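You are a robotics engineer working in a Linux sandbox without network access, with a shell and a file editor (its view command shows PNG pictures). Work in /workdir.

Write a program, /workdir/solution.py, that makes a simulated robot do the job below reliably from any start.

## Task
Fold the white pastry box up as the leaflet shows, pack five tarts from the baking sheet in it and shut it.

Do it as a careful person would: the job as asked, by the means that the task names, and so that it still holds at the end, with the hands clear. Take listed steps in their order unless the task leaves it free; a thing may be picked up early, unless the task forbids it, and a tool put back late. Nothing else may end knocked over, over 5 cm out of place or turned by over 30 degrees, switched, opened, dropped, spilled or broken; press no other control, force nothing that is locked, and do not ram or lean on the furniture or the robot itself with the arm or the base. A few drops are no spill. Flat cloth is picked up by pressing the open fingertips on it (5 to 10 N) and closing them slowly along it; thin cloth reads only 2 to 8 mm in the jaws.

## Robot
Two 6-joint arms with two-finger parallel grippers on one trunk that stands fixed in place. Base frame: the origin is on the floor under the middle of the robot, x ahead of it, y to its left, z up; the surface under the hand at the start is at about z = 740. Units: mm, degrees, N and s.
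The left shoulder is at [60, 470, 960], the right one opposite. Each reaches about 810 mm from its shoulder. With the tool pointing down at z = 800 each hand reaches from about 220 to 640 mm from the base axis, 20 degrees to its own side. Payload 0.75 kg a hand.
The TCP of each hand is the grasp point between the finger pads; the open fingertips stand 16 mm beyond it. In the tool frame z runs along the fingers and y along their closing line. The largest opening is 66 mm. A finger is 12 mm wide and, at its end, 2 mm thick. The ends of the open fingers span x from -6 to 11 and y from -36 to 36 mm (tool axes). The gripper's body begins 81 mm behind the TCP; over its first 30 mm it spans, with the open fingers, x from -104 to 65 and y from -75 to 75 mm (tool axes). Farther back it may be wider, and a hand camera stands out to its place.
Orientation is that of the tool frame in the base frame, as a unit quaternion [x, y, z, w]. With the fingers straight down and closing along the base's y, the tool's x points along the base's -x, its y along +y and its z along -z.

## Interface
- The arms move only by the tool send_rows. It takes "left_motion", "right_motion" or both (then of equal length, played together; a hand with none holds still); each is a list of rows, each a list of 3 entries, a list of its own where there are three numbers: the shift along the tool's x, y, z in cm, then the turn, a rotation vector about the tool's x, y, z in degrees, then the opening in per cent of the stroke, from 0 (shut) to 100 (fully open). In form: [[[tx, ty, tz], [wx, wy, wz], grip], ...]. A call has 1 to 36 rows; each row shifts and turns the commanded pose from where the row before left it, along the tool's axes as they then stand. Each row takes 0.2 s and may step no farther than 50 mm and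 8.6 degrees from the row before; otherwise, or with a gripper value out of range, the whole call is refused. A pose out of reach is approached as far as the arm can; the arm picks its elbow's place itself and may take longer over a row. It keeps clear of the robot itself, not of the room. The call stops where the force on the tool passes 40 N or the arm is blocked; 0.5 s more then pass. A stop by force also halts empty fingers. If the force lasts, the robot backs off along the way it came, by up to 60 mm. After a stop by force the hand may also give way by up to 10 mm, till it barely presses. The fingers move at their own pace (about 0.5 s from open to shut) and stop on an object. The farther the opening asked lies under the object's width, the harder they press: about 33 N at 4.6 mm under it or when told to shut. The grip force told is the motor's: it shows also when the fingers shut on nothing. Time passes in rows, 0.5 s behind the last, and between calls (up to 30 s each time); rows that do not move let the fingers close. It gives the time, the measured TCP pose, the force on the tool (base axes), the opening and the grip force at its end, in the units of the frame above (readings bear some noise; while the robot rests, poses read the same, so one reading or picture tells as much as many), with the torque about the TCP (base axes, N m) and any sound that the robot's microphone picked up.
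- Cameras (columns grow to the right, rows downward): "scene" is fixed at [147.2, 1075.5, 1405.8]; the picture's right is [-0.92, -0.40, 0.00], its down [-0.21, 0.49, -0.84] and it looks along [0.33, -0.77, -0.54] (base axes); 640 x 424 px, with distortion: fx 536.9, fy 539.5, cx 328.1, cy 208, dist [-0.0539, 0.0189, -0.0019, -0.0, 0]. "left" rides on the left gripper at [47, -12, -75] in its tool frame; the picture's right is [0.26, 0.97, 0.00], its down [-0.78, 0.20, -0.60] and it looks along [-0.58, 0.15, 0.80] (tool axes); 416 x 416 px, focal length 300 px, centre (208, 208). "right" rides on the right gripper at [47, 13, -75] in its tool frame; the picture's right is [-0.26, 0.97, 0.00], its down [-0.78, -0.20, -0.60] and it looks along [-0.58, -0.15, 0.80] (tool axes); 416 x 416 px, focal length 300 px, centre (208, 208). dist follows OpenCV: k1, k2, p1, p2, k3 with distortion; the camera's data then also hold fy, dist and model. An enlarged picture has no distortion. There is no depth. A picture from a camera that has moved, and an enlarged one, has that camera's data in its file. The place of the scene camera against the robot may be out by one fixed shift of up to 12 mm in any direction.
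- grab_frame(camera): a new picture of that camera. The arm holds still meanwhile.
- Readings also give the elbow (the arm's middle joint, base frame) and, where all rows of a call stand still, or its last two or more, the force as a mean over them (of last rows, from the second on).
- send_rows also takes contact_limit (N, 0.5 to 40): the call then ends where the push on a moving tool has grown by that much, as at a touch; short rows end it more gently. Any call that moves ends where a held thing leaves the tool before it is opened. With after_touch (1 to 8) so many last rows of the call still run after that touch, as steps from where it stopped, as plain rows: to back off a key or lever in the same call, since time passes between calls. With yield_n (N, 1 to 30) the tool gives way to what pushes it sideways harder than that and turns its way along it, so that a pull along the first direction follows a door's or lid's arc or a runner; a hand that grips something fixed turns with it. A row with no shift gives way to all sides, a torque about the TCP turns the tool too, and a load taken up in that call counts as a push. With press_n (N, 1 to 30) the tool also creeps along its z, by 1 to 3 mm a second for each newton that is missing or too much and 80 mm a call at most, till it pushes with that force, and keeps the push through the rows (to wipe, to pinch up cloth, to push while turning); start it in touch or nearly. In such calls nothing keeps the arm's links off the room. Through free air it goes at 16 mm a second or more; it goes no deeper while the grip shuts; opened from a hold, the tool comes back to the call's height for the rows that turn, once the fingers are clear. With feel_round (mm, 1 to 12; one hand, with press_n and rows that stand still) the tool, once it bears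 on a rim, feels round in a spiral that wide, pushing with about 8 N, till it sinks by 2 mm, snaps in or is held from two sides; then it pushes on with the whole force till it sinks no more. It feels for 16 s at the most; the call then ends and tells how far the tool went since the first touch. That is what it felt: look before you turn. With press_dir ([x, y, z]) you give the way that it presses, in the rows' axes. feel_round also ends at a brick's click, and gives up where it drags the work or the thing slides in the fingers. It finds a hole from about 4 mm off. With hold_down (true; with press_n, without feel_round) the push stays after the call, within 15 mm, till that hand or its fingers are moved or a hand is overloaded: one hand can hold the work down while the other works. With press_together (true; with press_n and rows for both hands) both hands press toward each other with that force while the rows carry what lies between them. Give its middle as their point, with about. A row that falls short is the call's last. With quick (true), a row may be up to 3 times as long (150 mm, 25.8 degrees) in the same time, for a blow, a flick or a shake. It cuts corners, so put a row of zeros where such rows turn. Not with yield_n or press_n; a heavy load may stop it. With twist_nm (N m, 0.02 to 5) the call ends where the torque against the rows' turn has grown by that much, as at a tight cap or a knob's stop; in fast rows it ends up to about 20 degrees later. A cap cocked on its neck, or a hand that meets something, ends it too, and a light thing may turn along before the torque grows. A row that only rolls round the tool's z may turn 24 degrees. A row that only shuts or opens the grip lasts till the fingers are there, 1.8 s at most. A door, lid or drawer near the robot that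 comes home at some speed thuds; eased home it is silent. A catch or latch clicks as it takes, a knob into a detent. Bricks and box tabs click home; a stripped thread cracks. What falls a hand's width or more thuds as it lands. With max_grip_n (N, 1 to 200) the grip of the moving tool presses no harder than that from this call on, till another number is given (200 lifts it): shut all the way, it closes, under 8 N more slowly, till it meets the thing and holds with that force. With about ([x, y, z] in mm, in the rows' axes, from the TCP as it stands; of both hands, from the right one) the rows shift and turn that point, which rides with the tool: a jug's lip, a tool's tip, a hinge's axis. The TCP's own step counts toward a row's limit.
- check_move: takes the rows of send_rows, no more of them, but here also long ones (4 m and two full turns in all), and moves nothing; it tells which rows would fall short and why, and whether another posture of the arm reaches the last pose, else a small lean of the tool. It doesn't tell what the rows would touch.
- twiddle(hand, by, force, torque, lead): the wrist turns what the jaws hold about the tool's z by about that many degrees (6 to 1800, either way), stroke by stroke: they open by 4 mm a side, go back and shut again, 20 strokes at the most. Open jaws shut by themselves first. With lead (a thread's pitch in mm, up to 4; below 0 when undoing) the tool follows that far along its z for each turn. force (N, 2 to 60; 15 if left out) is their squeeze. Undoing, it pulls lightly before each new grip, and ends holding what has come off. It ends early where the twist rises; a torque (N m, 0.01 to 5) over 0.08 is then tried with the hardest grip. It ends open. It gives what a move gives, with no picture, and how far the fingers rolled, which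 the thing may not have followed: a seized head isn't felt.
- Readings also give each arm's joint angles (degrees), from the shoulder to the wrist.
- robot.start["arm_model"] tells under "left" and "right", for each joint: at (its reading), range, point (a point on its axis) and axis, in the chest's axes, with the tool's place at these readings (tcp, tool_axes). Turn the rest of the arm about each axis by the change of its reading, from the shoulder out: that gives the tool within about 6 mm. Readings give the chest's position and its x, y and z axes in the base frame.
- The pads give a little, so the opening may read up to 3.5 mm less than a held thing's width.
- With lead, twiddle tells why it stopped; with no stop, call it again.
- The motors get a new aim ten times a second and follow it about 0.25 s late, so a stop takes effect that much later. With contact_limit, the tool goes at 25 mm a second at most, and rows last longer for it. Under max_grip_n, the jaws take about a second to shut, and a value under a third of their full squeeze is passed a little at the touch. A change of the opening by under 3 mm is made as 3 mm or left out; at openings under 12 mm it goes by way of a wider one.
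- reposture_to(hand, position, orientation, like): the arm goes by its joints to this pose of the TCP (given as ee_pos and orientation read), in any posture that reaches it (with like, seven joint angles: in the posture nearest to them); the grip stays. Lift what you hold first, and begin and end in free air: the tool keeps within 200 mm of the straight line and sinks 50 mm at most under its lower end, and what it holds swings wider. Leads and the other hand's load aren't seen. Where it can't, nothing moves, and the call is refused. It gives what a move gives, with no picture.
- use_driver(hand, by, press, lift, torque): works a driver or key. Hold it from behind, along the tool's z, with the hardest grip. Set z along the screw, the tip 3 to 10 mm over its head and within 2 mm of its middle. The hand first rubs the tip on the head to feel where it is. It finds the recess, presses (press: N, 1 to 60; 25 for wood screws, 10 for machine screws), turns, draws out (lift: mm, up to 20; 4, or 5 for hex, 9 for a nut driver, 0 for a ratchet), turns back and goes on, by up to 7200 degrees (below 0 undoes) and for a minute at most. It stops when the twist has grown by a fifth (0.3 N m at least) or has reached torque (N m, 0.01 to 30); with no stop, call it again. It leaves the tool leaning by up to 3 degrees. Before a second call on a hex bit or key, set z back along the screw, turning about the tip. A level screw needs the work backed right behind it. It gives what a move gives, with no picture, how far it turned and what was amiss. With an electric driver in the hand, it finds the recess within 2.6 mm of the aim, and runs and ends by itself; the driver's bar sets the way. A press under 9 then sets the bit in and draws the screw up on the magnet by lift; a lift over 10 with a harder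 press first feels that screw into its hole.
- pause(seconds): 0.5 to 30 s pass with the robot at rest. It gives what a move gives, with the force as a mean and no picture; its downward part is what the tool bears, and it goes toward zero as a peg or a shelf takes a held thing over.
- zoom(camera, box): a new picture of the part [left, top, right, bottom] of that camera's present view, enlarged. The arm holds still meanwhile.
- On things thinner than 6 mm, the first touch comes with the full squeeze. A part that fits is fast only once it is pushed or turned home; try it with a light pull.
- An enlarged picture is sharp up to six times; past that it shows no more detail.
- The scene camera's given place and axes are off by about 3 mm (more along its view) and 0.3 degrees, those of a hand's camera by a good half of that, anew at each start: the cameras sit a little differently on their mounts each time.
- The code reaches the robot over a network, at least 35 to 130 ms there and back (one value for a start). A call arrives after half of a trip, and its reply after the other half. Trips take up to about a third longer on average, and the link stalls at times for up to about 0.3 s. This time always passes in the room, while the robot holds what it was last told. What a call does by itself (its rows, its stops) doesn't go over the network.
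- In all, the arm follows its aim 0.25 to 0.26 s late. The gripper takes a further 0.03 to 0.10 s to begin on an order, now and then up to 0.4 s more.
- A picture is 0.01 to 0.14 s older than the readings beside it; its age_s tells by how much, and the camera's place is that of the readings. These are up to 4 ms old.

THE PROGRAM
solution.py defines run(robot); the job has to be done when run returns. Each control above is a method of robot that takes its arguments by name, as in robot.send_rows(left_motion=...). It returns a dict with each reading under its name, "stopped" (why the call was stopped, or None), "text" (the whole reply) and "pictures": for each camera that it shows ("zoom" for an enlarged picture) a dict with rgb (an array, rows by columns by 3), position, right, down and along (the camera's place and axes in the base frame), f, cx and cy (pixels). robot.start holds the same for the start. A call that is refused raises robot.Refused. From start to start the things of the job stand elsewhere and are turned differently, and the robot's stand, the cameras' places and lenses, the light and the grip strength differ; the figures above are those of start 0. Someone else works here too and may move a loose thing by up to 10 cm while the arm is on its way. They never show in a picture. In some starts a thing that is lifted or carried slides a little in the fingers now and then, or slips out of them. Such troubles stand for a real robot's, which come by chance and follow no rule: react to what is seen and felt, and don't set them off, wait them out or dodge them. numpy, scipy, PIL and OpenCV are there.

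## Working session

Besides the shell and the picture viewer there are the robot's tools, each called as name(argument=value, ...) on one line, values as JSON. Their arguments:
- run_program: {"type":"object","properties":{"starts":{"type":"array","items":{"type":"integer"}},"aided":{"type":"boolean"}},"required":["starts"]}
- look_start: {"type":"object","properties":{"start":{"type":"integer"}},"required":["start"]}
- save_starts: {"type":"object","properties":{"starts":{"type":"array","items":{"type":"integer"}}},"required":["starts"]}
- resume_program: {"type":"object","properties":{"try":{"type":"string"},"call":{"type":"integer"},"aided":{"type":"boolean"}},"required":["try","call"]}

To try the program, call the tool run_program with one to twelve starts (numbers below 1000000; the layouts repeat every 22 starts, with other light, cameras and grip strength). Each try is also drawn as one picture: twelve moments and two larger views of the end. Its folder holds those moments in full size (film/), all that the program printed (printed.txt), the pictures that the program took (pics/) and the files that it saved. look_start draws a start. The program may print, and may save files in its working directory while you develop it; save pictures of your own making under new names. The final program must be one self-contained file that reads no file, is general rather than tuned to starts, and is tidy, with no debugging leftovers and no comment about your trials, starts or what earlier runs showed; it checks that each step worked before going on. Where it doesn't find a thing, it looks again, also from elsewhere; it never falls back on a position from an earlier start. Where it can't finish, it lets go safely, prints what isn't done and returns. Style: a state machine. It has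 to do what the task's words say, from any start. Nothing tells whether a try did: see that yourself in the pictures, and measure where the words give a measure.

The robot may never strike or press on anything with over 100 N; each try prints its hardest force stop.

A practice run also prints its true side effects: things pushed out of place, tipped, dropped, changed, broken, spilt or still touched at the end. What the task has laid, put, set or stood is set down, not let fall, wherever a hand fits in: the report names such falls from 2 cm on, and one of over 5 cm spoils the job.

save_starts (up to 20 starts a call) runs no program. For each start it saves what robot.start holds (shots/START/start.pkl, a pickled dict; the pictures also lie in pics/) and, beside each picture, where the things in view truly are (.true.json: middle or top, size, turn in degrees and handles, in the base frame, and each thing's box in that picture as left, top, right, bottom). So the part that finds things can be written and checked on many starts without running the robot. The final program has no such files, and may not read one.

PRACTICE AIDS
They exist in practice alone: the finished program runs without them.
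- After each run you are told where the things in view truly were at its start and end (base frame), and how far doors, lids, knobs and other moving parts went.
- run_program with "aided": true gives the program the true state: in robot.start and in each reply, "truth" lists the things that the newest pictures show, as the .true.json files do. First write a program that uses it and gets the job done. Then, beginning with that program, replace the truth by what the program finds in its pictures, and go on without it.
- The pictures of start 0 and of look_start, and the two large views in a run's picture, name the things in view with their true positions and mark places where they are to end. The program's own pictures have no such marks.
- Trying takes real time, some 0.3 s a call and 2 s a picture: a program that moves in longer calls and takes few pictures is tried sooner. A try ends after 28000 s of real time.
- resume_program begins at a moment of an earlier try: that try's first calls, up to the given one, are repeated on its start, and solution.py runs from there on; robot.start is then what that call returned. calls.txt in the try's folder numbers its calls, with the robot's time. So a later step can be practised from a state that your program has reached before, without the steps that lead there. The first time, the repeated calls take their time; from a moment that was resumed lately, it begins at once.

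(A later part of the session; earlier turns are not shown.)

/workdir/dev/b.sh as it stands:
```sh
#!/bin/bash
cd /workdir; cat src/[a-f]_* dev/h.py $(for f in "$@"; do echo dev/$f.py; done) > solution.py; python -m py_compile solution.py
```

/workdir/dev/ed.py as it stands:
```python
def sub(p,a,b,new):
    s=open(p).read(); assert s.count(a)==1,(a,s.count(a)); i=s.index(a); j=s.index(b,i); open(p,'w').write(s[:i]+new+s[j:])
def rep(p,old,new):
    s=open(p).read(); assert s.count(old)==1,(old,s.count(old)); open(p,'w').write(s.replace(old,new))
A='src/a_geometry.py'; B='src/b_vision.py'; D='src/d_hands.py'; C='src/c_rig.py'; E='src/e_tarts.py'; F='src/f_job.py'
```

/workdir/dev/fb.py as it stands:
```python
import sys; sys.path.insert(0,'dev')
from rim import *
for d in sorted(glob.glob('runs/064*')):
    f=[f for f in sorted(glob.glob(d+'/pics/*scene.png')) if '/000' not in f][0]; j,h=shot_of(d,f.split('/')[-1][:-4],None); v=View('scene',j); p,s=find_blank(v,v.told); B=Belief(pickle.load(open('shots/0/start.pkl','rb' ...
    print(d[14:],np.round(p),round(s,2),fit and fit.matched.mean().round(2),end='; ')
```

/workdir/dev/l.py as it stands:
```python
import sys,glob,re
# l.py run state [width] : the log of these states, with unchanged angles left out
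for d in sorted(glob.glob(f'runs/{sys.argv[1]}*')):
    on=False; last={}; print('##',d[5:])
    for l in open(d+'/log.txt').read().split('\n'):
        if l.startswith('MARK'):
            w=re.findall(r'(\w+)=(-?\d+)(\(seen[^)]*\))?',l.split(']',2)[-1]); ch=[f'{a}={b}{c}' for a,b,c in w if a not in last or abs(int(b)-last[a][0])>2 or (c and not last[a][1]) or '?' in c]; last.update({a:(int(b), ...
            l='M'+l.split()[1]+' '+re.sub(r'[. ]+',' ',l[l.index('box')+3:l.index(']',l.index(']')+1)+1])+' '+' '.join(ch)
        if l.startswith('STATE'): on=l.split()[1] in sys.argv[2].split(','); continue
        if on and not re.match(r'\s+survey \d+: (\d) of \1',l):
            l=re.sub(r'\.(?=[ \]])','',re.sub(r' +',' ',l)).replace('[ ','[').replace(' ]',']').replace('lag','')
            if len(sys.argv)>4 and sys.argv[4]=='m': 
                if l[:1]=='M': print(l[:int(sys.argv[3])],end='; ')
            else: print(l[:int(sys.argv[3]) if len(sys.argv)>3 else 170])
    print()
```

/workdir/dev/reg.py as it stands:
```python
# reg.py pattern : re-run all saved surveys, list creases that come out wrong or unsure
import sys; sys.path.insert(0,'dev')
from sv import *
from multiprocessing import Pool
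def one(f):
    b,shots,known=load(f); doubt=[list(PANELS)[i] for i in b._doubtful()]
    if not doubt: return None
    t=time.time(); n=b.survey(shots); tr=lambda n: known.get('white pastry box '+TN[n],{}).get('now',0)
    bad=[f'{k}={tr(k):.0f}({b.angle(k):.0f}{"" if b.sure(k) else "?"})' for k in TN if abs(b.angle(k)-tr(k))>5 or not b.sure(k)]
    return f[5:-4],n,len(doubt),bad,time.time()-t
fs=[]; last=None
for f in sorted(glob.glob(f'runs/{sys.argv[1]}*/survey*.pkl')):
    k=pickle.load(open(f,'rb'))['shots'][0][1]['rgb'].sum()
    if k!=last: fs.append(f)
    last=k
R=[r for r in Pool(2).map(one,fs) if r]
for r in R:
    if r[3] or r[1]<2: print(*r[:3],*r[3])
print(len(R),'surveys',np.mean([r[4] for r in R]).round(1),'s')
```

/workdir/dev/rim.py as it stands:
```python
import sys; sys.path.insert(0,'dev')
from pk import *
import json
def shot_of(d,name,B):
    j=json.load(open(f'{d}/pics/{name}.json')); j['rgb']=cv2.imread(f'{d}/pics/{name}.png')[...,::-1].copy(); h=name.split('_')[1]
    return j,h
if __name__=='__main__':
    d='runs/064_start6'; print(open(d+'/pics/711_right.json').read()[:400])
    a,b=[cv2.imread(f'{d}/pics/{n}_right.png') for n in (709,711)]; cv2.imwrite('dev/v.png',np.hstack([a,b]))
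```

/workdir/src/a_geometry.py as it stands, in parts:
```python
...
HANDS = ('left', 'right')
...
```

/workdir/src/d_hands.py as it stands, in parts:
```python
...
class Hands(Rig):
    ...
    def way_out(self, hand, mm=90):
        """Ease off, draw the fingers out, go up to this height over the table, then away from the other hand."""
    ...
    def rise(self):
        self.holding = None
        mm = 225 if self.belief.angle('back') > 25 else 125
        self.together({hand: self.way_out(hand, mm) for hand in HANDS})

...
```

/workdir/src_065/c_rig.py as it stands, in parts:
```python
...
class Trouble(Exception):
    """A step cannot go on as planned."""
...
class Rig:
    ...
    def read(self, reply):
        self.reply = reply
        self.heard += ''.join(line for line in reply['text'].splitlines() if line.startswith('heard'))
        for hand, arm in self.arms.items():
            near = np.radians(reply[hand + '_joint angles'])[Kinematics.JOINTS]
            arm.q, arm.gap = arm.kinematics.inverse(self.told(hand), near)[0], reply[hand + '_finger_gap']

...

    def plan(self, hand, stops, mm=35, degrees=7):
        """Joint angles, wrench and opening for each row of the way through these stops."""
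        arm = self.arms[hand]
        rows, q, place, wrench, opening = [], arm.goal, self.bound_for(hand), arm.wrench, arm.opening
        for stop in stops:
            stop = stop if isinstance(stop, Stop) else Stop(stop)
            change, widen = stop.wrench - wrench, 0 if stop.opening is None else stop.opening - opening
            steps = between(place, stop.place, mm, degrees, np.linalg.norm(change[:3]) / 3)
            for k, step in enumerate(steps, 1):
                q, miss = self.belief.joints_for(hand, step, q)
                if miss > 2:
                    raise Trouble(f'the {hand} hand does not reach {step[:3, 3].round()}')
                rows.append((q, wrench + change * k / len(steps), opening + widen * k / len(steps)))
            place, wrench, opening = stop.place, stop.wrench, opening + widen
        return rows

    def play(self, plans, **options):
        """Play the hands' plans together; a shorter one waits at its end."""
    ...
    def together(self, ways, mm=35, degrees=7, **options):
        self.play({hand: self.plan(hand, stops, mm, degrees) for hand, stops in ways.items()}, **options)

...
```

```bash
cd /workdir; python dev/l.py 066 shut 130 | sed 's/F\[[^]]*\] //g' | head -40
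```

```text
## 066_start0
TARTS None
 2 behind [375,-111,90] sideL=90 sideR=89 earFL=90 earFR=90 earBL=88 earBR=90 front=89 top=89 inner=90 back=51 lid=52 flap=30 wing
 3 lowered [375,-110,90] back=84 lid=72 l:[-1.4 -1.6 1.2] g50 r:[0.4 1.1 0.8] g0
 4 above [375,-110,90] l:[-1.3 -1.3 0.7] g50
 5 astride [375,-110,90] l:[-1.3 -1 0.6] g50 r:[1.1 -0.8 0.3] g38
 6 backed [375,-112,90] flap=34 l:[-4 2.7 1.1] g50 r:[1.9 -1 1.6] g38
 7 flap 95 push 2.3 [376,-115,90] lid=81 flap=40 l:[-0.5 0.1 0] g50 r:[2.9 0.9 -0.3] g38
 8 in 99 [376,-115,90] back=87 lid=92 flap=2 l:[-0.4 0.1 -0.1] g50 r:[1.1 2.9 -5.9] g38
 9 eased [375,-115,90] lid=82 flap=20 l:[-1.1 0.1 -2.5] g50 r:[-2.4 -1.5 -2.8] g38
 10 home [375,-115,90] lid=89 l:[-1.2 0.1 -3] g50 r:[0.5 -1.9 -0.2] g38
M744 [374 -118 90][375,-115,90] flap=21
TARTS None
 13 behind [375,-112,90] back=51 lid=53 r:[-0.2 0.6 -1.4] g0
 14 lowered [379,-112,90] back=84 lid=73 l:[0.3 -1.4 1.3] g50 r:[-0.6 -0.4 -0.9] g0
 15 above [379,-112,90] l:[0.9 -1 0.3] g50
 16 astride [379,-112,90] l:[1 -0.9 0.2] g50 r:[0.5 0.7 1.4] g38
 17 backed [379,-114,91] flap=24 l:[-5 -0.1 2.5] g50 r:[1.3 0.4 2.6] g38
 18 flap 100 push 2.3 [379,-118,90] lid=81 flap=29 l:[-0.8 -4.3 1.6] g50 r:[0.5 -0.1 -0] g39
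 19 in 112 [379,-118,90] back=87 lid=92 flap=2 l:[-0.2 -4.3 1.1] g50 r:[-3.7 -2 -6.2] g38
 20 eased [379,-118,90] lid=81 flap=19 l:[-4 -1.1 -0.9] g50 r:[-2.2 -1.2 -3.5] g38
 21 home [379,-118,90] lid=90 l:[-4.1 -1 -1.4] g50 r:[1.5 -2.1 1.5] g38
M788 [378 -121 90][379,-117,90] back=88(seen 52)
TARTS None
 23 behind [379,-117,90] back=52 lid=54 r:[1.6 -1.5 -0.1] g0
 24 lowered [389,-116,90] back=84 lid=71 l:[-0 5.5 -8.6] g50 r:[4.8 2.5 -0.6] g0
 25 above [389,-116,90] l:[1.8 -1.5 -2.1] g50
 26 astride [389,-116,90] l:[1.8 -1.5 -2.1] g50 r:[1 -1.5 1.7] g38
 27 backed [389,-119,91] flap=24 l:[-3.3 3.6 0.9] g50 r:[1.2 -2.2 2.8] g38
 28 flap 118 push 2.3 [390,-125,91] lid=80 flap=26 l:[3.4 -0.3 -2.8] g50 r:[-2.9 -1.9 -1.1] g38
 29 in 125 [390,-125,91] back=87 lid=92 flap=3 l:[3.9 -0.5 -3.1] g50 r:[-4.3 -2.6 -6.2] g38
 30 eased [390,-125,91] lid=81 flap=19 l:[-0.5 2.6 -3.3] g50 r:[-2.3 -1.5 -3.5] g38
 31 home [390,-125,91] lid=90 l:[-0.6 2.6 -3.8] g50 r:[0.2 -2.4 0.8] g38
M833 [389 -128 90][390,-125,91] 
PRINT While shutting the lid: the right hand does not reach [485 -98 965]
M844 [370 -100 90][390,-125,91] 
PRINT While shutting the lid: the right hand does not reach [485 -98 965]
M845 [370 -100 90][390,-125,91] 
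PRINT While shutting the lid: the right hand does not reach [485 -98 965]
PRINT Not done: shutting the lid; pushing the box off the baking sheet's place; putting the baking sheet back
```

```bash
cd /workdir; python - <<'E'
exec(open('dev/ed.py').read())
rep(C,'''    def plan(self, hand, stops, mm=35, degrees=7):
        """Joint angles, wrench and opening for each row of the way through these stops."""''','''    def plan(self, hand, stops, mm=35, degrees=7, tolerance=2):
        """Joint angles, wrench and opening for each row of the way through these stops."""''')
rep(C,"                if miss > 2:\n                    raise Trouble(f'the {hand} hand does not reach {step","                if miss > tolerance:\n                    raise Trouble(f'the {hand} hand does not reach {step")
rep(D,"self.together({hand: self.way_out(hand, mm) for hand in HANDS})","self.play({hand: self.plan(hand, self.way_out(hand, mm), tolerance=np.inf) for hand in HANDS})")
E
sed -n '/^class Kinem/,$p' src/a_geometry.py | sed -n '/def inverse/,$p'; dev/b.sh
```

```text
    def inverse(self, goal, q):
        """The joint angles nearest to q that reach the goal, and by how much they miss it."""
        weight = np.array([1, 1, 1, 200, 200, 200.0])
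        for _ in range(30):
            T, J = self.jacobian(q)
            miss = np.r_[goal[:3, 3] - T[:3, 3], rotvec(goal[:3, :3] @ T[:3, :3].T)] * weight
            if np.linalg.norm(miss) < 0.03:
                break
            J = J * weight[:, None]
            step = np.linalg.solve(J.T @ J + 25 * np.eye(6), J.T @ miss)
            q = np.clip(q + step * min(1, 0.4 / np.abs(step).max()), *self.limits.T)
        return q, np.linalg.norm(miss)


# ---------------------------------------------------------------- the blank

def mirrored(outline):
    return [(u, -v) for u, v in outline[::-1]]


def whole(half):
    return half + mirrored(half)


HALF_CARD = 1.5
SIDE = [(71, 99), (71, 144), (-71, 144), (-71, 99)]
FRONT_EAR = [(-71, 102.3), (-71, 142.4), (-109.5, 142.4), (-129.3, 132.4), (-129.3, 102.3)]
BACK_EAR = [(71, 142.4), (71, 102.3), (123.5, 102.3), (123.5, 132.4), (103.5, 142.4)]
WING = [(250.2, 94.5), (236.4, 131.2), (166.7, 131.2), (152, 124), (140.5, 116.5), (132.4, 109), (127.5, 101),
        (125.7, 94.5)]
INNER = [(-126, 96.5), (-168.8, 93.7), (-168.8, 71.5), (-171.8, 70), (-171.8, 38.7), (-168.8, 37)]
SLOT = [(-69.5, 36.3), (-69.5, 72.8), (-65, 72.8), (-65, 36.3)]
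# name: the panel it hangs on, a point of its crease, the crease's axis, its outline in the flat blank
PANELS = {
    'floor': (None, (0, 0), (1, 0), whole([(74, 99), (-74, 99)])),
    'sideL': ('floor', (0, 99), (1, 0), SIDE),
    'sideR': ('floor', (0, -99), (-1, 0), mirrored(SIDE)),
    'earFL': ('sideL', (-71, 0), (0, 1), FRONT_EAR),
    'earFR': ('sideR', (-71, 0), (0, 1), mirrored(FRONT_EAR)),
    'earBL': ('sideL', (71, 0), (0, -1), BACK_EAR),
    'earBR': ('sideR', (71, 0), (0, -1), mirrored(BACK_EAR)),
    'front': ('floor', (-74, 0), (0, 1), whole([(-74, 100.5), (-119, 100.5)])),
    'top': ('front', (-119, 0), (0, 1), whole([(-119, 96.5), (-126, 96.5)])),
    'inner': ('top', (-126, 0), (0, 1), whole(INNER)),
    'back': ('floor', (74, 0), (0, -1), whole([(119.5, 99.2), (74, 99.2)])),
    'lid': ('back', (119.5, 0), (0, -1), whole([(257, 94.5), (119.5, 94.5)])),
    'flap': ('lid', (257, 0), (0, -1), whole([(294.2, 77.6), (257, 89)])),
    'wingL': ('lid', (0, 94.5), (1, 0), WING),
    'wingR': ('lid', (0, -94.5), (-1, 0), mirrored(WING)),
}
INDEX = {name: i for i, name in enumerate(PANELS)}
PARENT = [INDEX.get(panel[0], -1) for panel in PANELS.values()]
PIVOTS = np.array([panel[1] + (0,) for panel in PANELS.values()], float)
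AXES = np.array([panel[2] + (0,) for panel in PANELS.values()], float)
MASK_ORIGIN = (180, 150)


def blank_tables():
    """Which creases carry each panel, each panel's mask, and samples of all outlines.

    A sample holds its panel, its place, its tangent, its outward normal and the panel across a crease (or -1).
    """
    carried = np.zeros((len(PANELS), len(PANELS)), bool)
    masks = np.zeros((len(PANELS), 300, 480), np.uint8)
    for i, panel in enumerate(PANELS.values()):
        cv2.fillPoly(masks[i], [np.int32((np.array(panel[3]) + MASK_ORIGIN) * 16)], 1, shift=4)
        if i:
            carried[i] = carried[PARENT[i]]
            carried[i, i] = True
    samples = []
    for i, panel in enumerate(PANELS.values()):
        joined = [j for j in range(len(PANELS)) if PARENT[j] == i or PARENT[i] == j]
        for loop in [panel[3]] + ([] if i else [SLOT, mirrored(SLOT)]):
            for a, b in zip(np.array(loop, float), np.roll(loop, -1, 0)):
                length = np.linalg.norm(b - a)
                tangent, count = (b - a) / length, int(length / 4)
                outward = np.array([tangent[1], -tangent[0]])
                for k in range(count):
                    place = a + (b - a) * (k + 0.5) / count
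                    col, row = np.round(place + 1.2 * outward + MASK_ORIGIN).astype(int)
                    across = [j for j in joined if masks[j, row, col]] + [-1]
                    samples.append([i, *place, *tangent, *outward, across[0]])
    return carried, masks, np.array(samples)


CARRIED, MASKS, SAMPLES = blank_tables()


def panel_frames(angles):
    """Each panel's move from the flat blank to its folded place, in the box frame."""
    turns = rot(AXES * np.radians(angles)[:, None])
    frames = [np.eye(4)]
    for i in range(1, len(PANELS)):
        frames.append(frames[PARENT[i]] @ pose(PIVOTS[i] - turns[i] @ PIVOTS[i], turns[i]))
    return np.array(frames)


def hidden(frames, eye, points, owners):
    """Which points some panel other than their own hides from the eye."""
    result, distance = np.zeros(len(points), bool), np.linalg.norm(eye - points, axis=1)
    for i, frame in enumerate(frames):
        local, e = apply(inv(frame), points), apply(inv(frame), eye)
        for w in (-1.2, 1.2):
            t = (w - local[:, 2]) / (e[2] - local[:, 2] + 1e-9)
            hit = local[:, :2] + t[:, None] * (e[:2] - local[:, :2]) + MASK_ORIGIN
            near = (t * distance > 2) & (t < 1) & (owners != i) & (hit > 0).all(1) & (hit < (479, 299)).all(1)
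            col, row = np.round(hit[near]).astype(int).T
            result[near] |= MASKS[i, row, col] > 0
    return result


def visible_edges(angles, eye):
    """Outline samples that the eye sees: panel, place, tangent, outward normal, and whether the edge is cut."""
    frames = panel_frames(angles)
    panel, across = SAMPLES[:, 0].astype(int), SAMPLES[:, 7].astype(int)
    height = np.einsum('ki,ki->k', frames[:, :3, 2], eye - frames[:, :3, 3])
    face = np.sign(height)
    crease, bend = across >= 0, angles[np.maximum(panel, across)]
    shared = crease & (face[panel] == face[across])
    inset = shared * face[panel] * HALF_CARD * np.tan(np.radians(np.clip(bend, -90, 90)) / 2)
    flat = np.c_[SAMPLES[:, 1:3] - SAMPLES[:, 5:7] * inset[:, None], face[panel] * HALF_CARD]
    R = frames[panel, :3, :3]
    points = np.einsum('nij,nj->ni', R, flat) + frames[panel, :3, 3]
    keep = ~crease | ((np.abs(bend) > 35) & (~shared | (panel > across)))
    keep &= np.abs(height[panel]) > 0.1 * np.linalg.norm(eye - points, axis=1)
    keep[keep] = ~hidden(frames, eye, points[keep], panel[keep])
    tangent = np.einsum('nij,nj->ni', R[:, :, :2], SAMPLES[:, 3:5])
    outward = np.einsum('nij,nj->ni', R[:, :, :2], SAMPLES[:, 5:7])
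    return panel[keep], points[keep], tangent[keep], outward[keep], ~crease[keep]
```

```bash
cd /workdir; time python dev/reg.py '065_start1[27]' 2>&1 | tail -22 | cut -c1-140; python dev/fb.py 2>&1 | tail -4
```

```text
065_start12/survey039 3 2 earFR=88(70?) earBL=70(89)
065_start12/survey050 3 1 top=91(86)
065_start12/survey052 3 1 inner=88(94)
065_start12/survey054 3 1 inner=88(94)
065_start12/survey056 3 1 inner=88(94)
065_start12/survey058 3 1 inner=88(94)
065_start12/survey065 3 3 flap=45(39)
065_start12/survey104 3 2 flap=88(45)
065_start17/survey056 3 2 back=-1(43)
065_start17/survey058 3 3 back=-1(43) flap=45(38)
065_start17/survey060 3 3 back=-1(38) lid=6(14) flap=46(34)
065_start17/survey098 3 2 lid=93(111) flap=87(70?)
065_start17/survey100 3 1 lid=93(110) flap=87(69)
31 surveys 3.0 s
0 [318. 114.  -9.] 0.7 1.0; 1 [402. 270.  -3.] 0.8 0.99; 11 [350. 126.  18.] 0.49 0.99; 13 [334. 226. -33.] 0.77 0.98; 14 [302. 122.  18.] 0.68 1.0; 15 [350. 274.   3.] 0.66 0.85; 16 [358. 254. -15.] 0.75 0.99; 17 [318.  82.   3.] 0.69 1.0; 19 [394. 318.  -6.] 0.77 0.99; 4 [382. 338.   3.] 0.76 0.98; 6 [382. 306.   0.] 0.84 0.98; 9 [250. 222.   3.] 0.52 0.94; 
real	1m3.563s
user	1m32.542s
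sys	0m3.333s
```

run_program(starts=[22,23,24,25,26,29,32,33,36,37,40,41], aided=true)

```text
start 22: the program ran to its end; ended at 1059 s after 689 calls; force stops 0; side effects: none; picture: runs/067_start22/film.png
truly, at the start (base frame, mm): white pastry box middle [317.0, 130.0, 741.0], turned -100.0 degrees; tart middle [375.0, -88.0, 753.0], turned -27.0 degrees; white pastry box inside top [319.0, 130.0, 743.0], turned -100.0 degrees; tart middle [314.0, -153.0, 753.0], turned -67.0 degrees; tart middle [299.0, -65.0, 753.0], turned -107.0 degrees; tart middle [452.0, -112.0, 753.0], turned 53.0 degrees; tart middle [390.0, -177.0, 753.0], turned 13.0 degrees; baking sheet middle [364.0, -127.0, 744.0], turned -107.0 degrees; white pastry box front wall middle [222.0, 147.0, 741.0], turned to -0.0 degrees (shut 90.0, open 0.0); white pastry box back wall middle [413.0, 113.0, 741.0], turned to -0.0 degrees (shut 90.0, open 0.0); white pastry box left side middle [339.0, 250.0, 741.0], turned to 0.0 degrees (shut 90.0, open 0.0); white pastry box wall top middle [197.0, 151.0, 741.0], turned to -0.0 degrees (shut 90.0, open 0.0); white pastry box right side middle [296.0, 10.0, 741.0], turned to 0.0 degrees (shut 90.0, open 0.0); white pastry box inner wall middle [172.0, 156.0, 741.0], turned to -0.0 degrees (shut 90.0, open 0.0); white pastry box left front ear middle [241.0, 267.0, 741.0], turned to -0.0 degrees (shut 90.0, open 0.0); white pastry box left back ear middle [433.0, 233.0, 741.0], turned to 0.0 degrees (shut 90.0, open 0.0)
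truly, at the end (base frame, mm): white pastry box middle [377.0, 91.0, 741.0], turned -1.0 degrees; white pastry box left back ear middle [304.0, 163.0, 764.0], turned to 89.4 degrees (shut 90.0, open 0.0); white pastry box back wall middle [378.0, 166.0, 764.0], turned to 87.0 degrees (shut 90.0, open 0.0); white pastry box lid middle [377.0, 98.0, 788.0], turned to 91.5 degrees (shut 90.0, open 0.0); white pastry box left lid wing middle [283.0, 96.0, 771.0], turned to 90.3 degrees (shut 90.0, open 0.0); baking sheet middle [364.0, -129.0, 744.0], turned -108.0 degrees; white pastry box left side middle [278.0, 92.0, 764.0], turned to 89.9 degrees (shut 90.0, open 0.0); white pastry box right lid wing middle [471.0, 94.0, 771.0], turned to 90.5 degrees (shut 90.0, open 0.0); white pastry box wall top middle [376.0, 20.0, 787.0], turned to 89.9 degrees (shut 90.0, open 0.0); white pastry box lid flap middle [376.0, 28.0, 772.0], turned to 87.7 degrees (shut 90.0, open 0.0); white pastry box left front ear middle [306.0, 21.0, 764.0], turned to 89.6 degrees (shut 90.0, open 0.0); white pastry box right side middle [476.0, 90.0, 764.0], turned to 89.7 degrees (shut 90.0, open 0.0); white pastry box inner wall middle [376.0, 24.0, 764.0], turned to 89.2 degrees (shut 90.0, open 0.0); white pastry box front wall middle [376.0, 17.0, 764.0], turned to 89.3 degrees (shut 90.0, open 0.0)
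truly, parts that move: white pastry box front wall turns from 90 (shut) to 0 (open) degrees: -0 at the start, -0 to 90.6 on the way, 89.3 at the end; white pastry box back wall turns from 90 (shut) to 0 (open) degrees: -0 at the start, -0.6 to 90.6 on the way, 87 at the end; white pastry box left side turns from 90 (shut) to 0 (open) degrees: 0 at the start, 0 to 153.4 on the way, 89.9 at the end; white pastry box wall top turns from 90 (shut) to 0 (open) degrees: -0 at the start, -0 to 98.4 on the way, 89.9 at the end; white pastry box right side turns from 90 (shut) to 0 (open) degrees: 0 at the start, 0 to 153.8 on the way, 89.7 at the end; white pastry box inner wall turns from 90 (shut) to 0 (open) degrees: -0 at the start, -0.1 to 109.4 on the way, 89.2 at the end; white pastry box left front ear turns from 90 (shut) to 0 (open) degrees: -0 at the start, -53.9 to 152.8 on the way, 89.6 at the end; white pastry box left back ear turns from 90 (shut) to 0 (open) degrees: 0 at the start, -53.9 to 154.6 on the way, 89.4 at the end
[ WARN:0@66.004] global loadsave.cpp:1063 imwrite_ Unsupported depth image for selected encoder is fallbacked to CV_8U.

start 23: the program ran to its end; ended at 878 s after 515 calls; force stops 2, the hardest at 44 N; side effects: tart sheet was pushed out of place; picture: runs/067_start23/film.png
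truly, at the start (base frame, mm): white pastry box middle [402.0, 285.0, 741.0], turned -93.0 degrees; tart middle [316.0, -176.0, 753.0], turned 3.0 degrees; white pastry box inside top [404.0, 285.0, 743.0], turned -93.0 degrees; tart middle [312.0, -96.0, 753.0], turned 83.0 degrees; tart middle [394.0, -132.0, 753.0], turned 43.0 degrees; tart middle [308.0, -16.0, 753.0], turned 163.0 degrees; tart middle [390.0, -52.0, 753.0], turned 123.0 degrees; baking sheet middle [352.0, -94.0, 744.0], turned 3.0 degrees; white pastry box front wall middle [306.0, 290.0, 741.0], turned to -0.0 degrees (shut 90.0, open 0.0); white pastry box right front ear middle [297.0, 169.0, 741.0], turned to -0.0 degrees (shut 90.0, open 0.0); white pastry box right side middle [396.0, 164.0, 741.0], turned to 0.0 degrees (shut 90.0, open 0.0); white pastry box wall top middle [280.0, 291.0, 741.0], turned to -0.0 degrees (shut 90.0, open 0.0); white pastry box inner wall middle [254.0, 293.0, 741.0], turned to 0.0 degrees (shut 90.0, open 0.0); white pastry box right back ear middle [492.0, 159.0, 741.0], turned to 0.0 degrees (shut 90.0, open 0.0); white pastry box back wall middle [499.0, 281.0, 741.0], turned to -0.0 degrees (shut 90.0, open 0.0); white pastry box left front ear middle [309.0, 412.0, 741.0], turned to -0.0 degrees (shut 90.0, open 0.0)
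truly, at the end (base frame, mm): white pastry box middle [430.0, 24.0, 742.0], turned -91.0 degrees; tart middle [538.0, -335.0, 753.0], turned 90.0 degrees; white pastry box inside top [432.0, 24.0, 743.0], turned -91.0 degrees; tart middle [458.0, -337.0, 753.0], turned 169.0 degrees; tart middle [499.0, -258.0, 753.0], turned 129.0 degrees; tart middle [378.0, -335.0, 753.0], turned -110.0 degrees; tart middle [419.0, -257.0, 753.0], turned -150.0 degrees; baking sheet middle [458.0, -298.0, 744.0], turned 89.0 degrees; white pastry box left front ear middle [359.0, 97.0, 765.0], turned to 87.1 degrees (shut 90.0, open 0.0); white pastry box left side middle [431.0, 124.0, 764.0], turned to 87.1 degrees (shut 90.0, open 0.0); white pastry box right front ear middle [357.0, -46.0, 765.0], turned to 86.6 degrees (shut 90.0, open 0.0); white pastry box right side middle [429.0, -76.0, 764.0], turned to 88.1 degrees (shut 90.0, open 0.0); white pastry box inner wall middle [318.0, 25.0, 778.0], turned to 48.8 degrees (shut 90.0, open 0.0); white pastry box wall top middle [311.0, 25.0, 755.0], turned to 51.6 degrees (shut 90.0, open 0.0); white pastry box front wall middle [334.0, 25.0, 746.0], turned to 12.6 degrees (shut 90.0, open 0.0); white pastry box left back ear middle [503.0, 98.0, 765.0], turned to 87.4 degrees (shut 90.0, open 0.0)
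truly, parts that move: white pastry box front wall turns from 90 (shut) to 0 (open) degrees: -0 at the start, -0.3 to 90.6 on the way, 12.6 at the end; white pastry box right front ear turns from 90 (shut) to 0 (open) degrees: -0 at the start, -61.2 to 151.8 on the way, 86.6 at the end; white pastry box right side turns from 90 (shut) to 0 (open) degrees: 0 at the start, 0 to 155.5 on the way, 88.1 at the end; white pastry box wall top turns from 90 (shut) to 0 (open) degrees: -0 at the start, -0 to 98.6 on the way, 51.6 at the end; white pastry box inner wall turns from 90 (shut) to 0 (open) degrees: 0 at the start, 0 to 108.2 on the way, 48.8 at the end; white pastry box right back ear turns from 90 (shut) to 0 (open) degrees: 0 at the start, -61.2 to 151.8 on the way, 87.4 at the end; white pastry box back wall turns from 90 (shut) to 0 (open) degrees: -0 at the start, -1.6 to 0.3 on the way, -0 at the end; white pastry box left front ear turns from 90 (shut) to 0 (open) degrees: -0 at the start, -67 to 151.8 on the way, 87.1 at the end
[ WARN:0@62.154] global loadsave.cpp:1063 imwrite_ Unsupported depth image for selected encoder is fallbacked to CV_8U.

start 24: the program ran to its end; ended at 1016 s after 657 calls; force stops 0; side effects: none; picture: runs/067_start24/film.png
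truly, at the start (base frame, mm): white pastry box middle [387.0, 241.0, 741.0], turned -88.0 degrees; tart middle [484.0, -177.0, 753.0], turned -16.0 degrees; white pastry box inside top [388.0, 241.0, 743.0], turned -88.0 degrees; tart middle [478.0, -97.0, 753.0], turned -96.0 degrees; tart middle [401.0, -143.0, 753.0], turned -56.0 degrees; tart middle [396.0, -63.0, 753.0], turned -136.0 degrees; tart middle [473.0, -17.0, 753.0], turned -176.0 degrees; white pastry box back wall middle [483.0, 244.0, 741.0], turned to -0.0 degrees (shut 90.0, open 0.0); white pastry box front wall middle [290.0, 238.0, 741.0], turned to -0.0 degrees (shut 90.0, open 0.0); baking sheet middle [438.0, -100.0, 744.0], turned -176.0 degrees; white pastry box left side middle [383.0, 363.0, 741.0], turned to 0.0 degrees (shut 90.0, open 0.0); white pastry box right side middle [390.0, 120.0, 741.0], turned to 0.0 degrees (shut 90.0, open 0.0); white pastry box wall top middle [264.0, 238.0, 741.0], turned to -0.0 degrees (shut 90.0, open 0.0); white pastry box left back ear middle [479.0, 365.0, 741.0], turned to 0.0 degrees (shut 90.0, open 0.0); white pastry box right back ear middle [486.0, 123.0, 741.0], turned to 0.0 degrees (shut 90.0, open 0.0); white pastry box inner wall middle [239.0, 237.0, 741.0], turned to 0.0 degrees (shut 90.0, open 0.0)
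truly, at the end (base frame, mm): white pastry box middle [386.0, 133.0, 741.0], turned -2.0 degrees; white pastry box left back ear middle [315.0, 206.0, 764.0], turned to 89.4 degrees (shut 90.0, open 0.0); white pastry box back wall middle [389.0, 208.0, 764.0], turned to 87.1 degrees (shut 90.0, open 0.0); white pastry box left lid wing middle [292.0, 140.0, 771.0], turned to 90.1 degrees (shut 90.0, open 0.0); white pastry box lid middle [387.0, 140.0, 788.0], turned to 91.7 degrees (shut 90.0, open 0.0); white pastry box left side middle [287.0, 136.0, 764.0], turned to 90.0 degrees (shut 90.0, open 0.0); white pastry box wall top middle [384.0, 62.0, 787.0], turned to 88.3 degrees (shut 90.0, open 0.0); white pastry box lid flap middle [384.0, 70.0, 771.0], turned to 87.6 degrees (shut 90.0, open 0.0); white pastry box right lid wing middle [481.0, 134.0, 771.0], turned to 90.0 degrees (shut 90.0, open 0.0); white pastry box inner wall middle [384.0, 66.0, 765.0], turned to 90.8 degrees (shut 90.0, open 0.0); white pastry box front wall middle [384.0, 59.0, 764.0], turned to 89.3 degrees (shut 90.0, open 0.0); white pastry box right side middle [485.0, 129.0, 764.0], turned to 89.6 degrees (shut 90.0, open 0.0); baking sheet middle [439.0, -99.0, 744.0], turned -176.0 degrees
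truly, parts that move: white pastry box back wall turns from 90 (shut) to 0 (open) degrees: -0 at the start, -0.8 to 90.6 on the way, 87.1 at the end; white pastry box front wall turns from 90 (shut) to 0 (open) degrees: -0 at the start, -0 to 90.6 on the way, 89.3 at the end; white pastry box left side turns from 90 (shut) to 0 (open) degrees: 0 at the start, 0 to 156.3 on the way, 90 at the end; white pastry box right side turns from 90 (shut) to 0 (open) degrees: 0 at the start, 0 to 153.7 on the way, 89.6 at the end; white pastry box wall top turns from 90 (shut) to 0 (open) degrees: -0 at the start, -0 to 98.4 on the way, 88.3 at the end; white pastry box left back ear turns from 90 (shut) to 0 (open) degrees: 0 at the start, -63.4 to 148.1 on the way, 89.4 at the end; white pastry box right back ear turns from 90 (shut) to 0 (open) degrees: 0 at the start, -55.1 to 150.4 on the way, 89.3 at the end; white pastry box inner wall turns from 90 (shut) to 0 (open) degrees: 0 at the start, 0 to 109.3 on the way, 90.8 at the end
[ WARN:0@65.076] global loadsave.cpp:1063 imwrite_ Unsupported depth image for selected encoder is fallbacked to CV_8U.

start 25: the program ran to its end; ended at 1064 s after 694 calls; force stops 0; side effects: none; picture: runs/067_start25/film.png
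truly, at the start (base frame, mm): white pastry box middle [433.0, 244.0, 741.0], turned -67.0 degrees; tart middle [324.0, -3.0, 753.0], turned 176.0 degrees; white pastry box inside top [434.0, 245.0, 743.0], turned -67.0 degrees; tart middle [412.0, -20.0, 753.0], turned 136.0 degrees; tart middle [368.0, -157.0, 753.0], turned 16.0 degrees; tart middle [434.0, -96.0, 753.0], turned 56.0 degrees; tart middle [346.0, -80.0, 753.0], turned 96.0 degrees; white pastry box front wall middle [344.0, 207.0, 741.0], turned to -0.0 degrees (shut 90.0, open 0.0); white pastry box wall top middle [320.0, 197.0, 741.0], turned to -0.0 degrees (shut 90.0, open 0.0); white pastry box inner wall middle [296.0, 187.0, 741.0], turned to 0.0 degrees (shut 90.0, open 0.0); white pastry box right front ear middle [388.0, 94.0, 741.0], turned to -0.0 degrees (shut 90.0, open 0.0); baking sheet middle [384.0, -69.0, 744.0], turned 16.0 degrees; white pastry box right side middle [480.0, 132.0, 741.0], turned to 0.0 degrees (shut 90.0, open 0.0); white pastry box left front ear middle [294.0, 318.0, 741.0], turned to -0.0 degrees (shut 90.0, open 0.0); white pastry box left side middle [386.0, 356.0, 741.0], turned to 0.0 degrees (shut 90.0, open 0.0); white pastry box back wall middle [522.0, 281.0, 741.0], turned to -0.0 degrees (shut 90.0, open 0.0)
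truly, at the end (base frame, mm): white pastry box middle [381.0, 171.0, 741.0], turned -2.0 degrees; white pastry box left back ear middle [310.0, 244.0, 764.0], turned to 89.3 degrees (shut 90.0, open 0.0); white pastry box lid middle [382.0, 179.0, 790.0], turned to 90.2 degrees (shut 90.0, open 0.0); white pastry box left lid wing middle [287.0, 178.0, 773.0], turned to 89.7 degrees (shut 90.0, open 0.0); white pastry box back wall middle [383.0, 247.0, 764.0], turned to 86.9 degrees (shut 90.0, open 0.0); white pastry box left side middle [282.0, 174.0, 764.0], turned to 89.9 degrees (shut 90.0, open 0.0); white pastry box right back ear middle [457.0, 240.0, 764.0], turned to 89.3 degrees (shut 90.0, open 0.0); white pastry box wall top middle [379.0, 100.0, 787.0], turned to 88.9 degrees (shut 90.0, open 0.0); white pastry box lid flap middle [380.0, 109.0, 775.0], turned to 88.6 degrees (shut 90.0, open 0.0); white pastry box left front ear middle [309.0, 102.0, 764.0], turned to 89.6 degrees (shut 90.0, open 0.0); white pastry box inner wall middle [380.0, 104.0, 765.0], turned to 90.2 degrees (shut 90.0, open 0.0); white pastry box right lid wing middle [476.0, 173.0, 773.0], turned to 89.5 degrees (shut 90.0, open 0.0); white pastry box front wall middle [379.0, 97.0, 764.0], turned to 89.3 degrees (shut 90.0, open 0.0); white pastry box right side middle [480.0, 169.0, 764.0], turned to 89.7 degrees (shut 90.0, open 0.0); baking sheet middle [385.0, -70.0, 744.0], turned 15.0 degrees
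truly, parts that move: white pastry box front wall turns from 90 (shut) to 0 (open) degrees: -0 at the start, -0 to 90.6 on the way, 89.3 at the end; white pastry box wall top turns from 90 (shut) to 0 (open) degrees: -0 at the start, -0 to 98.4 on the way, 88.9 at the end; white pastry box inner wall turns from 90 (shut) to 0 (open) degrees: 0 at the start, -1.5 to 109 on the way, 90.2 at the end; white pastry box right front ear turns from 90 (shut) to 0 (open) degrees: -0 at the start, -63.1 to 152.7 on the way, 89.6 at the end; white pastry box right side turns from 90 (shut) to 0 (open) degrees: 0 at the start, 0 to 156.1 on the way, 89.7 at the end; white pastry box left front ear turns from 90 (shut) to 0 (open) degrees: -0 at the start, -54.5 to 152.8 on the way, 89.6 at the end; white pastry box left side turns from 90 (shut) to 0 (open) degrees: 0 at the start, 0 to 153.5 on the way, 89.9 at the end; white pastry box back wall turns from 90 (shut) to 0 (open) degrees: -0 at the start, -0.7 to 90.6 on the way, 86.9 at the end
[ WARN:0@64.054] global loadsave.cpp:1063 imwrite_ Unsupported depth image for selected encoder is fallbacked to CV_8U.

start 26: the program ran to its end; ended at 1118 s after 719 calls; force stops 0; side effects: none; picture: runs/067_start26/film.png
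truly, at the start (base frame, mm): white pastry box middle [365.0, 339.0, 741.0], turned -87.0 degrees; tart middle [331.0, -10.0, 753.0], turned -164.0 degrees; white pastry box inside top [367.0, 339.0, 743.0], turned -87.0 degrees; tart middle [424.0, -140.0, 753.0], turned 36.0 degrees; tart middle [466.0, -61.0, 753.0], turned 76.0 degrees; tart middle [378.0, -75.0, 753.0], turned 116.0 degrees; tart middle [419.0, 4.0, 753.0], turned 156.0 degrees; white pastry box back wall middle [462.0, 344.0, 741.0], turned to -0.0 degrees (shut 90.0, open 0.0); white pastry box lid middle [553.0, 348.0, 741.0], turned to 0.0 degrees (shut 90.0, open 0.0); white pastry box right back ear middle [466.0, 222.0, 741.0], turned to 0.0 degrees (shut 90.0, open 0.0); white pastry box right lid wing middle [561.0, 236.0, 741.0], turned to 0.0 degrees (shut 90.0, open 0.0); white pastry box left back ear middle [456.0, 465.0, 741.0], turned to 0.0 degrees (shut 90.0, open 0.0); white pastry box left lid wing middle [551.0, 459.0, 741.0], turned to 0.0 degrees (shut 90.0, open 0.0); white pastry box right side middle [370.0, 218.0, 741.0], turned to 0.0 degrees (shut 90.0, open 0.0); white pastry box lid flap middle [640.0, 352.0, 741.0], turned to 0.0 degrees (shut 90.0, open 0.0); white pastry box left side middle [360.0, 461.0, 741.0], turned to 0.0 degrees (shut 90.0, open 0.0)
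truly, at the end (base frame, mm): white pastry box middle [375.0, 201.0, 741.0], turned -1.0 degrees; white pastry box left back ear middle [302.0, 273.0, 764.0], turned to 89.4 degrees (shut 90.0, open 0.0); white pastry box lid middle [375.0, 208.0, 788.0], turned to 91.9 degrees (shut 90.0, open 0.0); white pastry box left lid wing middle [280.0, 206.0, 771.0], turned to 90.6 degrees (shut 90.0, open 0.0); white pastry box left side middle [276.0, 202.0, 764.0], turned to 89.9 degrees (shut 90.0, open 0.0); white pastry box back wall middle [376.0, 276.0, 764.0], turned to 87.1 degrees (shut 90.0, open 0.0); white pastry box wall top middle [374.0, 129.0, 787.0], turned to 88.4 degrees (shut 90.0, open 0.0); white pastry box lid flap middle [374.0, 138.0, 771.0], turned to 87.4 degrees (shut 90.0, open 0.0); white pastry box inner wall middle [374.0, 133.0, 765.0], turned to 90.7 degrees (shut 90.0, open 0.0); white pastry box front wall middle [374.0, 126.0, 764.0], turned to 89.3 degrees (shut 90.0, open 0.0); white pastry box right lid wing middle [469.0, 203.0, 771.0], turned to 90.4 degrees (shut 90.0, open 0.0); white pastry box right side middle [473.0, 199.0, 764.0], turned to 91.4 degrees (shut 90.0, open 0.0); baking sheet middle [412.0, -49.0, 744.0], turned 36.0 degrees
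truly, parts that move: white pastry box back wall turns from 90 (shut) to 0 (open) degrees: -0 at the start, -1.2 to 90.6 on the way, 87.1 at the end; white pastry box lid turns from 90 (shut) to 0 (open) degrees: 0 at the start, -0.3 to 91.9 on the way, 91.9 at the end; white pastry box right back ear turns from 90 (shut) to 0 (open) degrees: 0 at the start, -72.1 to 151.9 on the way, 89.4 at the end; white pastry box right lid wing turns from 90 (shut) to 0 (open) degrees: 0 at the start, 0 to 91.4 on the way, 90.4 at the end; white pastry box left back ear turns from 90 (shut) to 0 (open) degrees: 0 at the start, -53.4 to 150.5 on the way, 89.4 at the end; white pastry box left lid wing turns from 90 (shut) to 0 (open) degrees: 0 at the start, 0 to 93.8 on the way, 90.6 at the end; white pastry box right side turns from 90 (shut) to 0 (open) degrees: 0 at the start, 0 to 158.9 on the way, 91.4 at the end; white pastry box lid flap turns from 90 (shut) to 0 (open) degrees: 0 at the start, 0 to 105 on the way, 87.4 at the end
[ WARN:0@65.916] global loadsave.cpp:1063 imwrite_ Unsupported depth image for selected encoder is fallbacked to CV_8U.

start 29: the program ran to its end; ended at 1060 s after 694 calls; force stops 0; side effects: none; picture: runs/067_start29/film.png
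truly, at the start (base frame, mm): white pastry box middle [323.0, 147.0, 741.0], turned -58.0 degrees; tart middle [346.0, -352.0, 753.0], turned 5.0 degrees; white pastry box inside top [324.0, 148.0, 743.0], turned -58.0 degrees; tart middle [422.0, -305.0, 753.0], turned 45.0 degrees; tart middle [332.0, -193.0, 753.0], turned 165.0 degrees; tart middle [415.0, -226.0, 753.0], turned 125.0 degrees; tart middle [339.0, -273.0, 753.0], turned 85.0 degrees; white pastry box right side middle [388.0, 44.0, 741.0], turned to 0.0 degrees (shut 90.0, open 0.0); white pastry box right front ear middle [304.0, -9.0, 741.0], turned to -0.0 degrees (shut 90.0, open 0.0); white pastry box front wall middle [241.0, 95.0, 741.0], turned to -0.0 degrees (shut 90.0, open 0.0); white pastry box right back ear middle [469.0, 95.0, 741.0], turned to 0.0 degrees (shut 90.0, open 0.0); white pastry box wall top middle [219.0, 81.0, 741.0], turned to -0.0 degrees (shut 90.0, open 0.0); white pastry box inner wall middle [198.0, 68.0, 741.0], turned to 0.0 degrees (shut 90.0, open 0.0); white pastry box back wall middle [405.0, 198.0, 741.0], turned to -0.0 degrees (shut 90.0, open 0.0); baking sheet middle [379.0, -269.0, 744.0], turned 5.0 degrees; white pastry box right lid wing middle [544.0, 154.0, 741.0], turned to 0.0 degrees (shut 90.0, open 0.0)
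truly, at the end (base frame, mm): white pastry box middle [375.0, -41.0, 741.0], turned -1.0 degrees; baking sheet middle [384.0, -273.0, 744.0], turned 6.0 degrees; white pastry box wall top middle [374.0, -112.0, 787.0], turned to 89.4 degrees (shut 90.0, open 0.0); white pastry box front wall middle [374.0, -115.0, 764.0], turned to 89.3 degrees (shut 90.0, open 0.0); white pastry box lid flap middle [374.0, -104.0, 770.0], turned to 87.2 degrees (shut 90.0, open 0.0); white pastry box inner wall middle [374.0, -108.0, 765.0], turned to 89.7 degrees (shut 90.0, open 0.0); white pastry box lid middle [375.0, -34.0, 787.0], turned to 92.2 degrees (shut 90.0, open 0.0); white pastry box left lid wing middle [281.0, -35.0, 770.0], turned to 90.7 degrees (shut 90.0, open 0.0); white pastry box left side middle [277.0, -39.0, 764.0], turned to 91.0 degrees (shut 90.0, open 0.0); white pastry box left back ear middle [303.0, 31.0, 763.0], turned to 89.4 degrees (shut 90.0, open 0.0); white pastry box back wall middle [376.0, 34.0, 764.0], turned to 87.1 degrees (shut 90.0, open 0.0); white pastry box right lid wing middle [470.0, -38.0, 770.0], turned to 90.4 degrees (shut 90.0, open 0.0); white pastry box right side middle [474.0, -42.0, 764.0], turned to 89.9 degrees (shut 90.0, open 0.0)
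truly, parts that move: white pastry box right side turns from 90 (shut) to 0 (open) degrees: 0 at the start, 0 to 155.3 on the way, 89.9 at the end; white pastry box right front ear turns from 90 (shut) to 0 (open) degrees: -0 at the start, -60.3 to 151.3 on the way, 89.6 at the end; white pastry box front wall turns from 90 (shut) to 0 (open) degrees: -0 at the start, -0.9 to 90.6 on the way, 89.3 at the end; white pastry box right back ear turns from 90 (shut) to 0 (open) degrees: 0 at the start, -60.3 to 151.1 on the way, 89.4 at the end; white pastry box wall top turns from 90 (shut) to 0 (open) degrees: -0 at the start, -0 to 98.7 on the way, 89.4 at the end; white pastry box inner wall turns from 90 (shut) to 0 (open) degrees: 0 at the start, 0 to 108.9 on the way, 89.7 at the end; white pastry box back wall turns from 90 (shut) to 0 (open) degrees: -0 at the start, -0.9 to 90.6 on the way, 87.1 at the end; white pastry box right lid wing turns from 90 (shut) to 0 (open) degrees: 0 at the start, 0 to 96.4 on the way, 90.4 at the end
[ WARN:0@65.202] global loadsave.cpp:1063 imwrite_ Unsupported depth image for selected encoder is fallbacked to CV_8U.

start 32: the program ran to its end; ended at 1056 s after 696 calls; force stops 1, the hardest at 40 N; side effects: none; picture: runs/067_start32/film.png
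truly, at the start (base frame, mm): white pastry box middle [315.0, 187.0, 741.0], turned -82.0 degrees; tart middle [552.0, -124.0, 753.0], turned 157.0 degrees; white pastry box inside top [317.0, 187.0, 743.0], turned -82.0 degrees; tart middle [629.0, -142.0, 753.0], turned 77.0 degrees; tart middle [531.0, -37.0, 753.0], turned -163.0 degrees; tart middle [609.0, -55.0, 753.0], turned 117.0 degrees; white pastry box back wall middle [411.0, 201.0, 741.0], turned to -0.0 degrees (shut 90.0, open 0.0); white pastry box left side middle [297.0, 307.0, 741.0], turned to 0.0 degrees (shut 90.0, open 0.0); white pastry box left back ear middle [392.0, 321.0, 741.0], turned to 0.0 degrees (shut 90.0, open 0.0); white pastry box right side middle [333.0, 67.0, 741.0], turned to 0.0 degrees (shut 90.0, open 0.0); white pastry box right back ear middle [428.0, 81.0, 741.0], turned to 0.0 degrees (shut 90.0, open 0.0); white pastry box lid middle [501.0, 215.0, 741.0], turned to -0.0 degrees (shut 90.0, open 0.0); white pastry box front wall middle [219.0, 173.0, 741.0], turned to -0.0 degrees (shut 90.0, open 0.0); white pastry box wall top middle [194.0, 169.0, 741.0], turned to -0.0 degrees (shut 90.0, open 0.0); white pastry box left lid wing middle [487.0, 326.0, 741.0], turned to 0.0 degrees (shut 90.0, open 0.0); white pastry box left front ear middle [199.0, 293.0, 741.0], turned to -0.0 degrees (shut 90.0, open 0.0)
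truly, at the end (base frame, mm): white pastry box middle [371.0, 130.0, 741.0], turned -2.0 degrees; white pastry box left back ear middle [300.0, 203.0, 764.0], turned to 89.4 degrees (shut 90.0, open 0.0); white pastry box back wall middle [373.0, 205.0, 764.0], turned to 87.2 degrees (shut 90.0, open 0.0); white pastry box lid middle [371.0, 137.0, 786.0], turned to 93.5 degrees (shut 90.0, open 0.0); white pastry box left lid wing middle [277.0, 138.0, 769.0], turned to 90.1 degrees (shut 90.0, open 0.0); white pastry box left side middle [272.0, 133.0, 764.0], turned to 89.9 degrees (shut 90.0, open 0.0); white pastry box wall top middle [369.0, 59.0, 787.0], turned to 88.2 degrees (shut 90.0, open 0.0); white pastry box left front ear middle [298.0, 62.0, 764.0], turned to 89.6 degrees (shut 90.0, open 0.0); white pastry box lid flap middle [369.0, 68.0, 767.0], turned to 86.1 degrees (shut 90.0, open 0.0); white pastry box right lid wing middle [465.0, 132.0, 769.0], turned to 90.6 degrees (shut 90.0, open 0.0); white pastry box inner wall middle [369.0, 63.0, 765.0], turned to 90.9 degrees (shut 90.0, open 0.0); white pastry box front wall middle [369.0, 56.0, 764.0], turned to 89.4 degrees (shut 90.0, open 0.0); white pastry box right side middle [469.0, 127.0, 764.0], turned to 91.1 degrees (shut 90.0, open 0.0); baking sheet middle [565.0, -90.0, 744.0], turned 76.0 degrees
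truly, parts that move: white pastry box back wall turns from 90 (shut) to 0 (open) degrees: -0 at the start, -1 to 90.6 on the way, 87.2 at the end; white pastry box left side turns from 90 (shut) to 0 (open) degrees: 0 at the start, 0 to 154.3 on the way, 89.9 at the end; white pastry box left back ear turns from 90 (shut) to 0 (open) degrees: 0 at the start, -57.2 to 149.6 on the way, 89.4 at the end; white pastry box right side turns from 90 (shut) to 0 (open) degrees: 0 at the start, 0 to 159.2 on the way, 91.1 at the end; white pastry box right back ear turns from 90 (shut) to 0 (open) degrees: 0 at the start, -72.9 to 150.2 on the way, 89.4 at the end; white pastry box lid turns from 90 (shut) to 0 (open) degrees: -0 at the start, -0.6 to 93.5 on the way, 93.5 at the end; white pastry box front wall turns from 90 (shut) to 0 (open) degrees: -0 at the start, -0 to 90.6 on the way, 89.4 at the end; white pastry box wall top turns from 90 (shut) to 0 (open) degrees: -0 at the start, -0 to 98.6 on the way, 88.2 at the end
[ WARN:0@64.899] global loadsave.cpp:1063 imwrite_ Unsupported depth image for selected encoder is fallbacked to CV_8U.

start 33: the program ran to its end; ended at 1091 s after 686 calls; force stops 0; side effects: none; picture: runs/067_start33/film.png
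truly, at the start (base frame, mm): white pastry box middle [347.0, 117.0, 741.0], turned -72.0 degrees; tart middle [454.0, -216.0, 753.0], turned 5.0 degrees; white pastry box inside top [349.0, 118.0, 743.0], turned -72.0 degrees; tart middle [381.0, -183.0, 753.0], turned -75.0 degrees; tart middle [523.0, -160.0, 753.0], turned 45.0 degrees; tart middle [451.0, -126.0, 753.0], turned -35.0 degrees; tart middle [378.0, -93.0, 753.0], turned -115.0 degrees; baking sheet middle [434.0, -163.0, 744.0], turned -115.0 degrees; white pastry box front wall middle [255.0, 87.0, 741.0], turned to -0.0 degrees (shut 90.0, open 0.0); white pastry box back wall middle [439.0, 147.0, 741.0], turned to -0.0 degrees (shut 90.0, open 0.0); white pastry box wall top middle [231.0, 79.0, 741.0], turned to -0.0 degrees (shut 90.0, open 0.0); white pastry box left side middle [309.0, 233.0, 741.0], turned to 0.0 degrees (shut 90.0, open 0.0); white pastry box right side middle [385.0, 2.0, 741.0], turned to 0.0 degrees (shut 90.0, open 0.0); white pastry box inner wall middle [207.0, 71.0, 741.0], turned to 0.0 degrees (shut 90.0, open 0.0); white pastry box left front ear middle [215.0, 201.0, 741.0], turned to -0.0 degrees (shut 90.0, open 0.0); white pastry box right front ear middle [291.0, -29.0, 741.0], turned to -0.0 degrees (shut 90.0, open 0.0)
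truly, at the end (base frame, mm): white pastry box middle [383.0, 63.0, 741.0], turned -2.0 degrees; white pastry box back wall middle [386.0, 138.0, 764.0], turned to 87.0 degrees (shut 90.0, open 0.0); white pastry box left lid wing middle [289.0, 70.0, 772.0], turned to 90.1 degrees (shut 90.0, open 0.0); white pastry box lid middle [384.0, 70.0, 789.0], turned to 91.3 degrees (shut 90.0, open 0.0); baking sheet middle [435.0, -169.0, 744.0], turned -115.0 degrees; white pastry box left side middle [284.0, 66.0, 764.0], turned to 89.9 degrees (shut 90.0, open 0.0); white pastry box wall top middle [381.0, -8.0, 787.0], turned to 88.2 degrees (shut 90.0, open 0.0); white pastry box right lid wing middle [478.0, 64.0, 772.0], turned to 89.9 degrees (shut 90.0, open 0.0); white pastry box left front ear middle [310.0, -6.0, 764.0], turned to 89.6 degrees (shut 90.0, open 0.0); white pastry box lid flap middle [381.0, 0.0, 772.0], turned to 87.9 degrees (shut 90.0, open 0.0); white pastry box front wall middle [381.0, -11.0, 764.0], turned to 89.3 degrees (shut 90.0, open 0.0); white pastry box right side middle [482.0, 60.0, 764.0], turned to 89.8 degrees (shut 90.0, open 0.0); white pastry box inner wall middle [381.0, -4.0, 765.0], turned to 90.9 degrees (shut 90.0, open 0.0); leaflet middle [517.0, 597.0, 873.0], turned -93.0 degrees
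truly, parts that move: white pastry box front wall turns from 90 (shut) to 0 (open) degrees: -0 at the start, -0 to 90.6 on the way, 89.3 at the end; white pastry box back wall turns from 90 (shut) to 0 (open) degrees: -0 at the start, -0.9 to 90.6 on the way, 87 at the end; white pastry box wall top turns from 90 (shut) to 0 (open) degrees: -0 at the start, -0 to 98.5 on the way, 88.2 at the end; white pastry box left side turns from 90 (shut) to 0 (open) degrees: 0 at the start, 0 to 155.8 on the way, 89.9 at the end; white pastry box right side turns from 90 (shut) to 0 (open) degrees: 0 at the start, 0 to 157.2 on the way, 89.8 at the end; white pastry box inner wall turns from 90 (shut) to 0 (open) degrees: 0 at the start, 0 to 109 on the way, 90.9 at the end; white pastry box left front ear turns from 90 (shut) to 0 (open) degrees: -0 at the start, -62.2 to 151.2 on the way, 89.6 at the end; white pastry box right front ear turns from 90 (shut) to 0 (open) degrees: -0 at the start, -66.6 to 151.6 on the way, 89.6 at the end
[ WARN:0@67.207] global loadsave.cpp:1063 imwrite_ Unsupported depth image for selected encoder is fallbacked to CV_8U.

start 36: the program ran to its end; ended at 1009 s after 661 calls; force stops 0; side effects: none; picture: runs/067_start36/film.png
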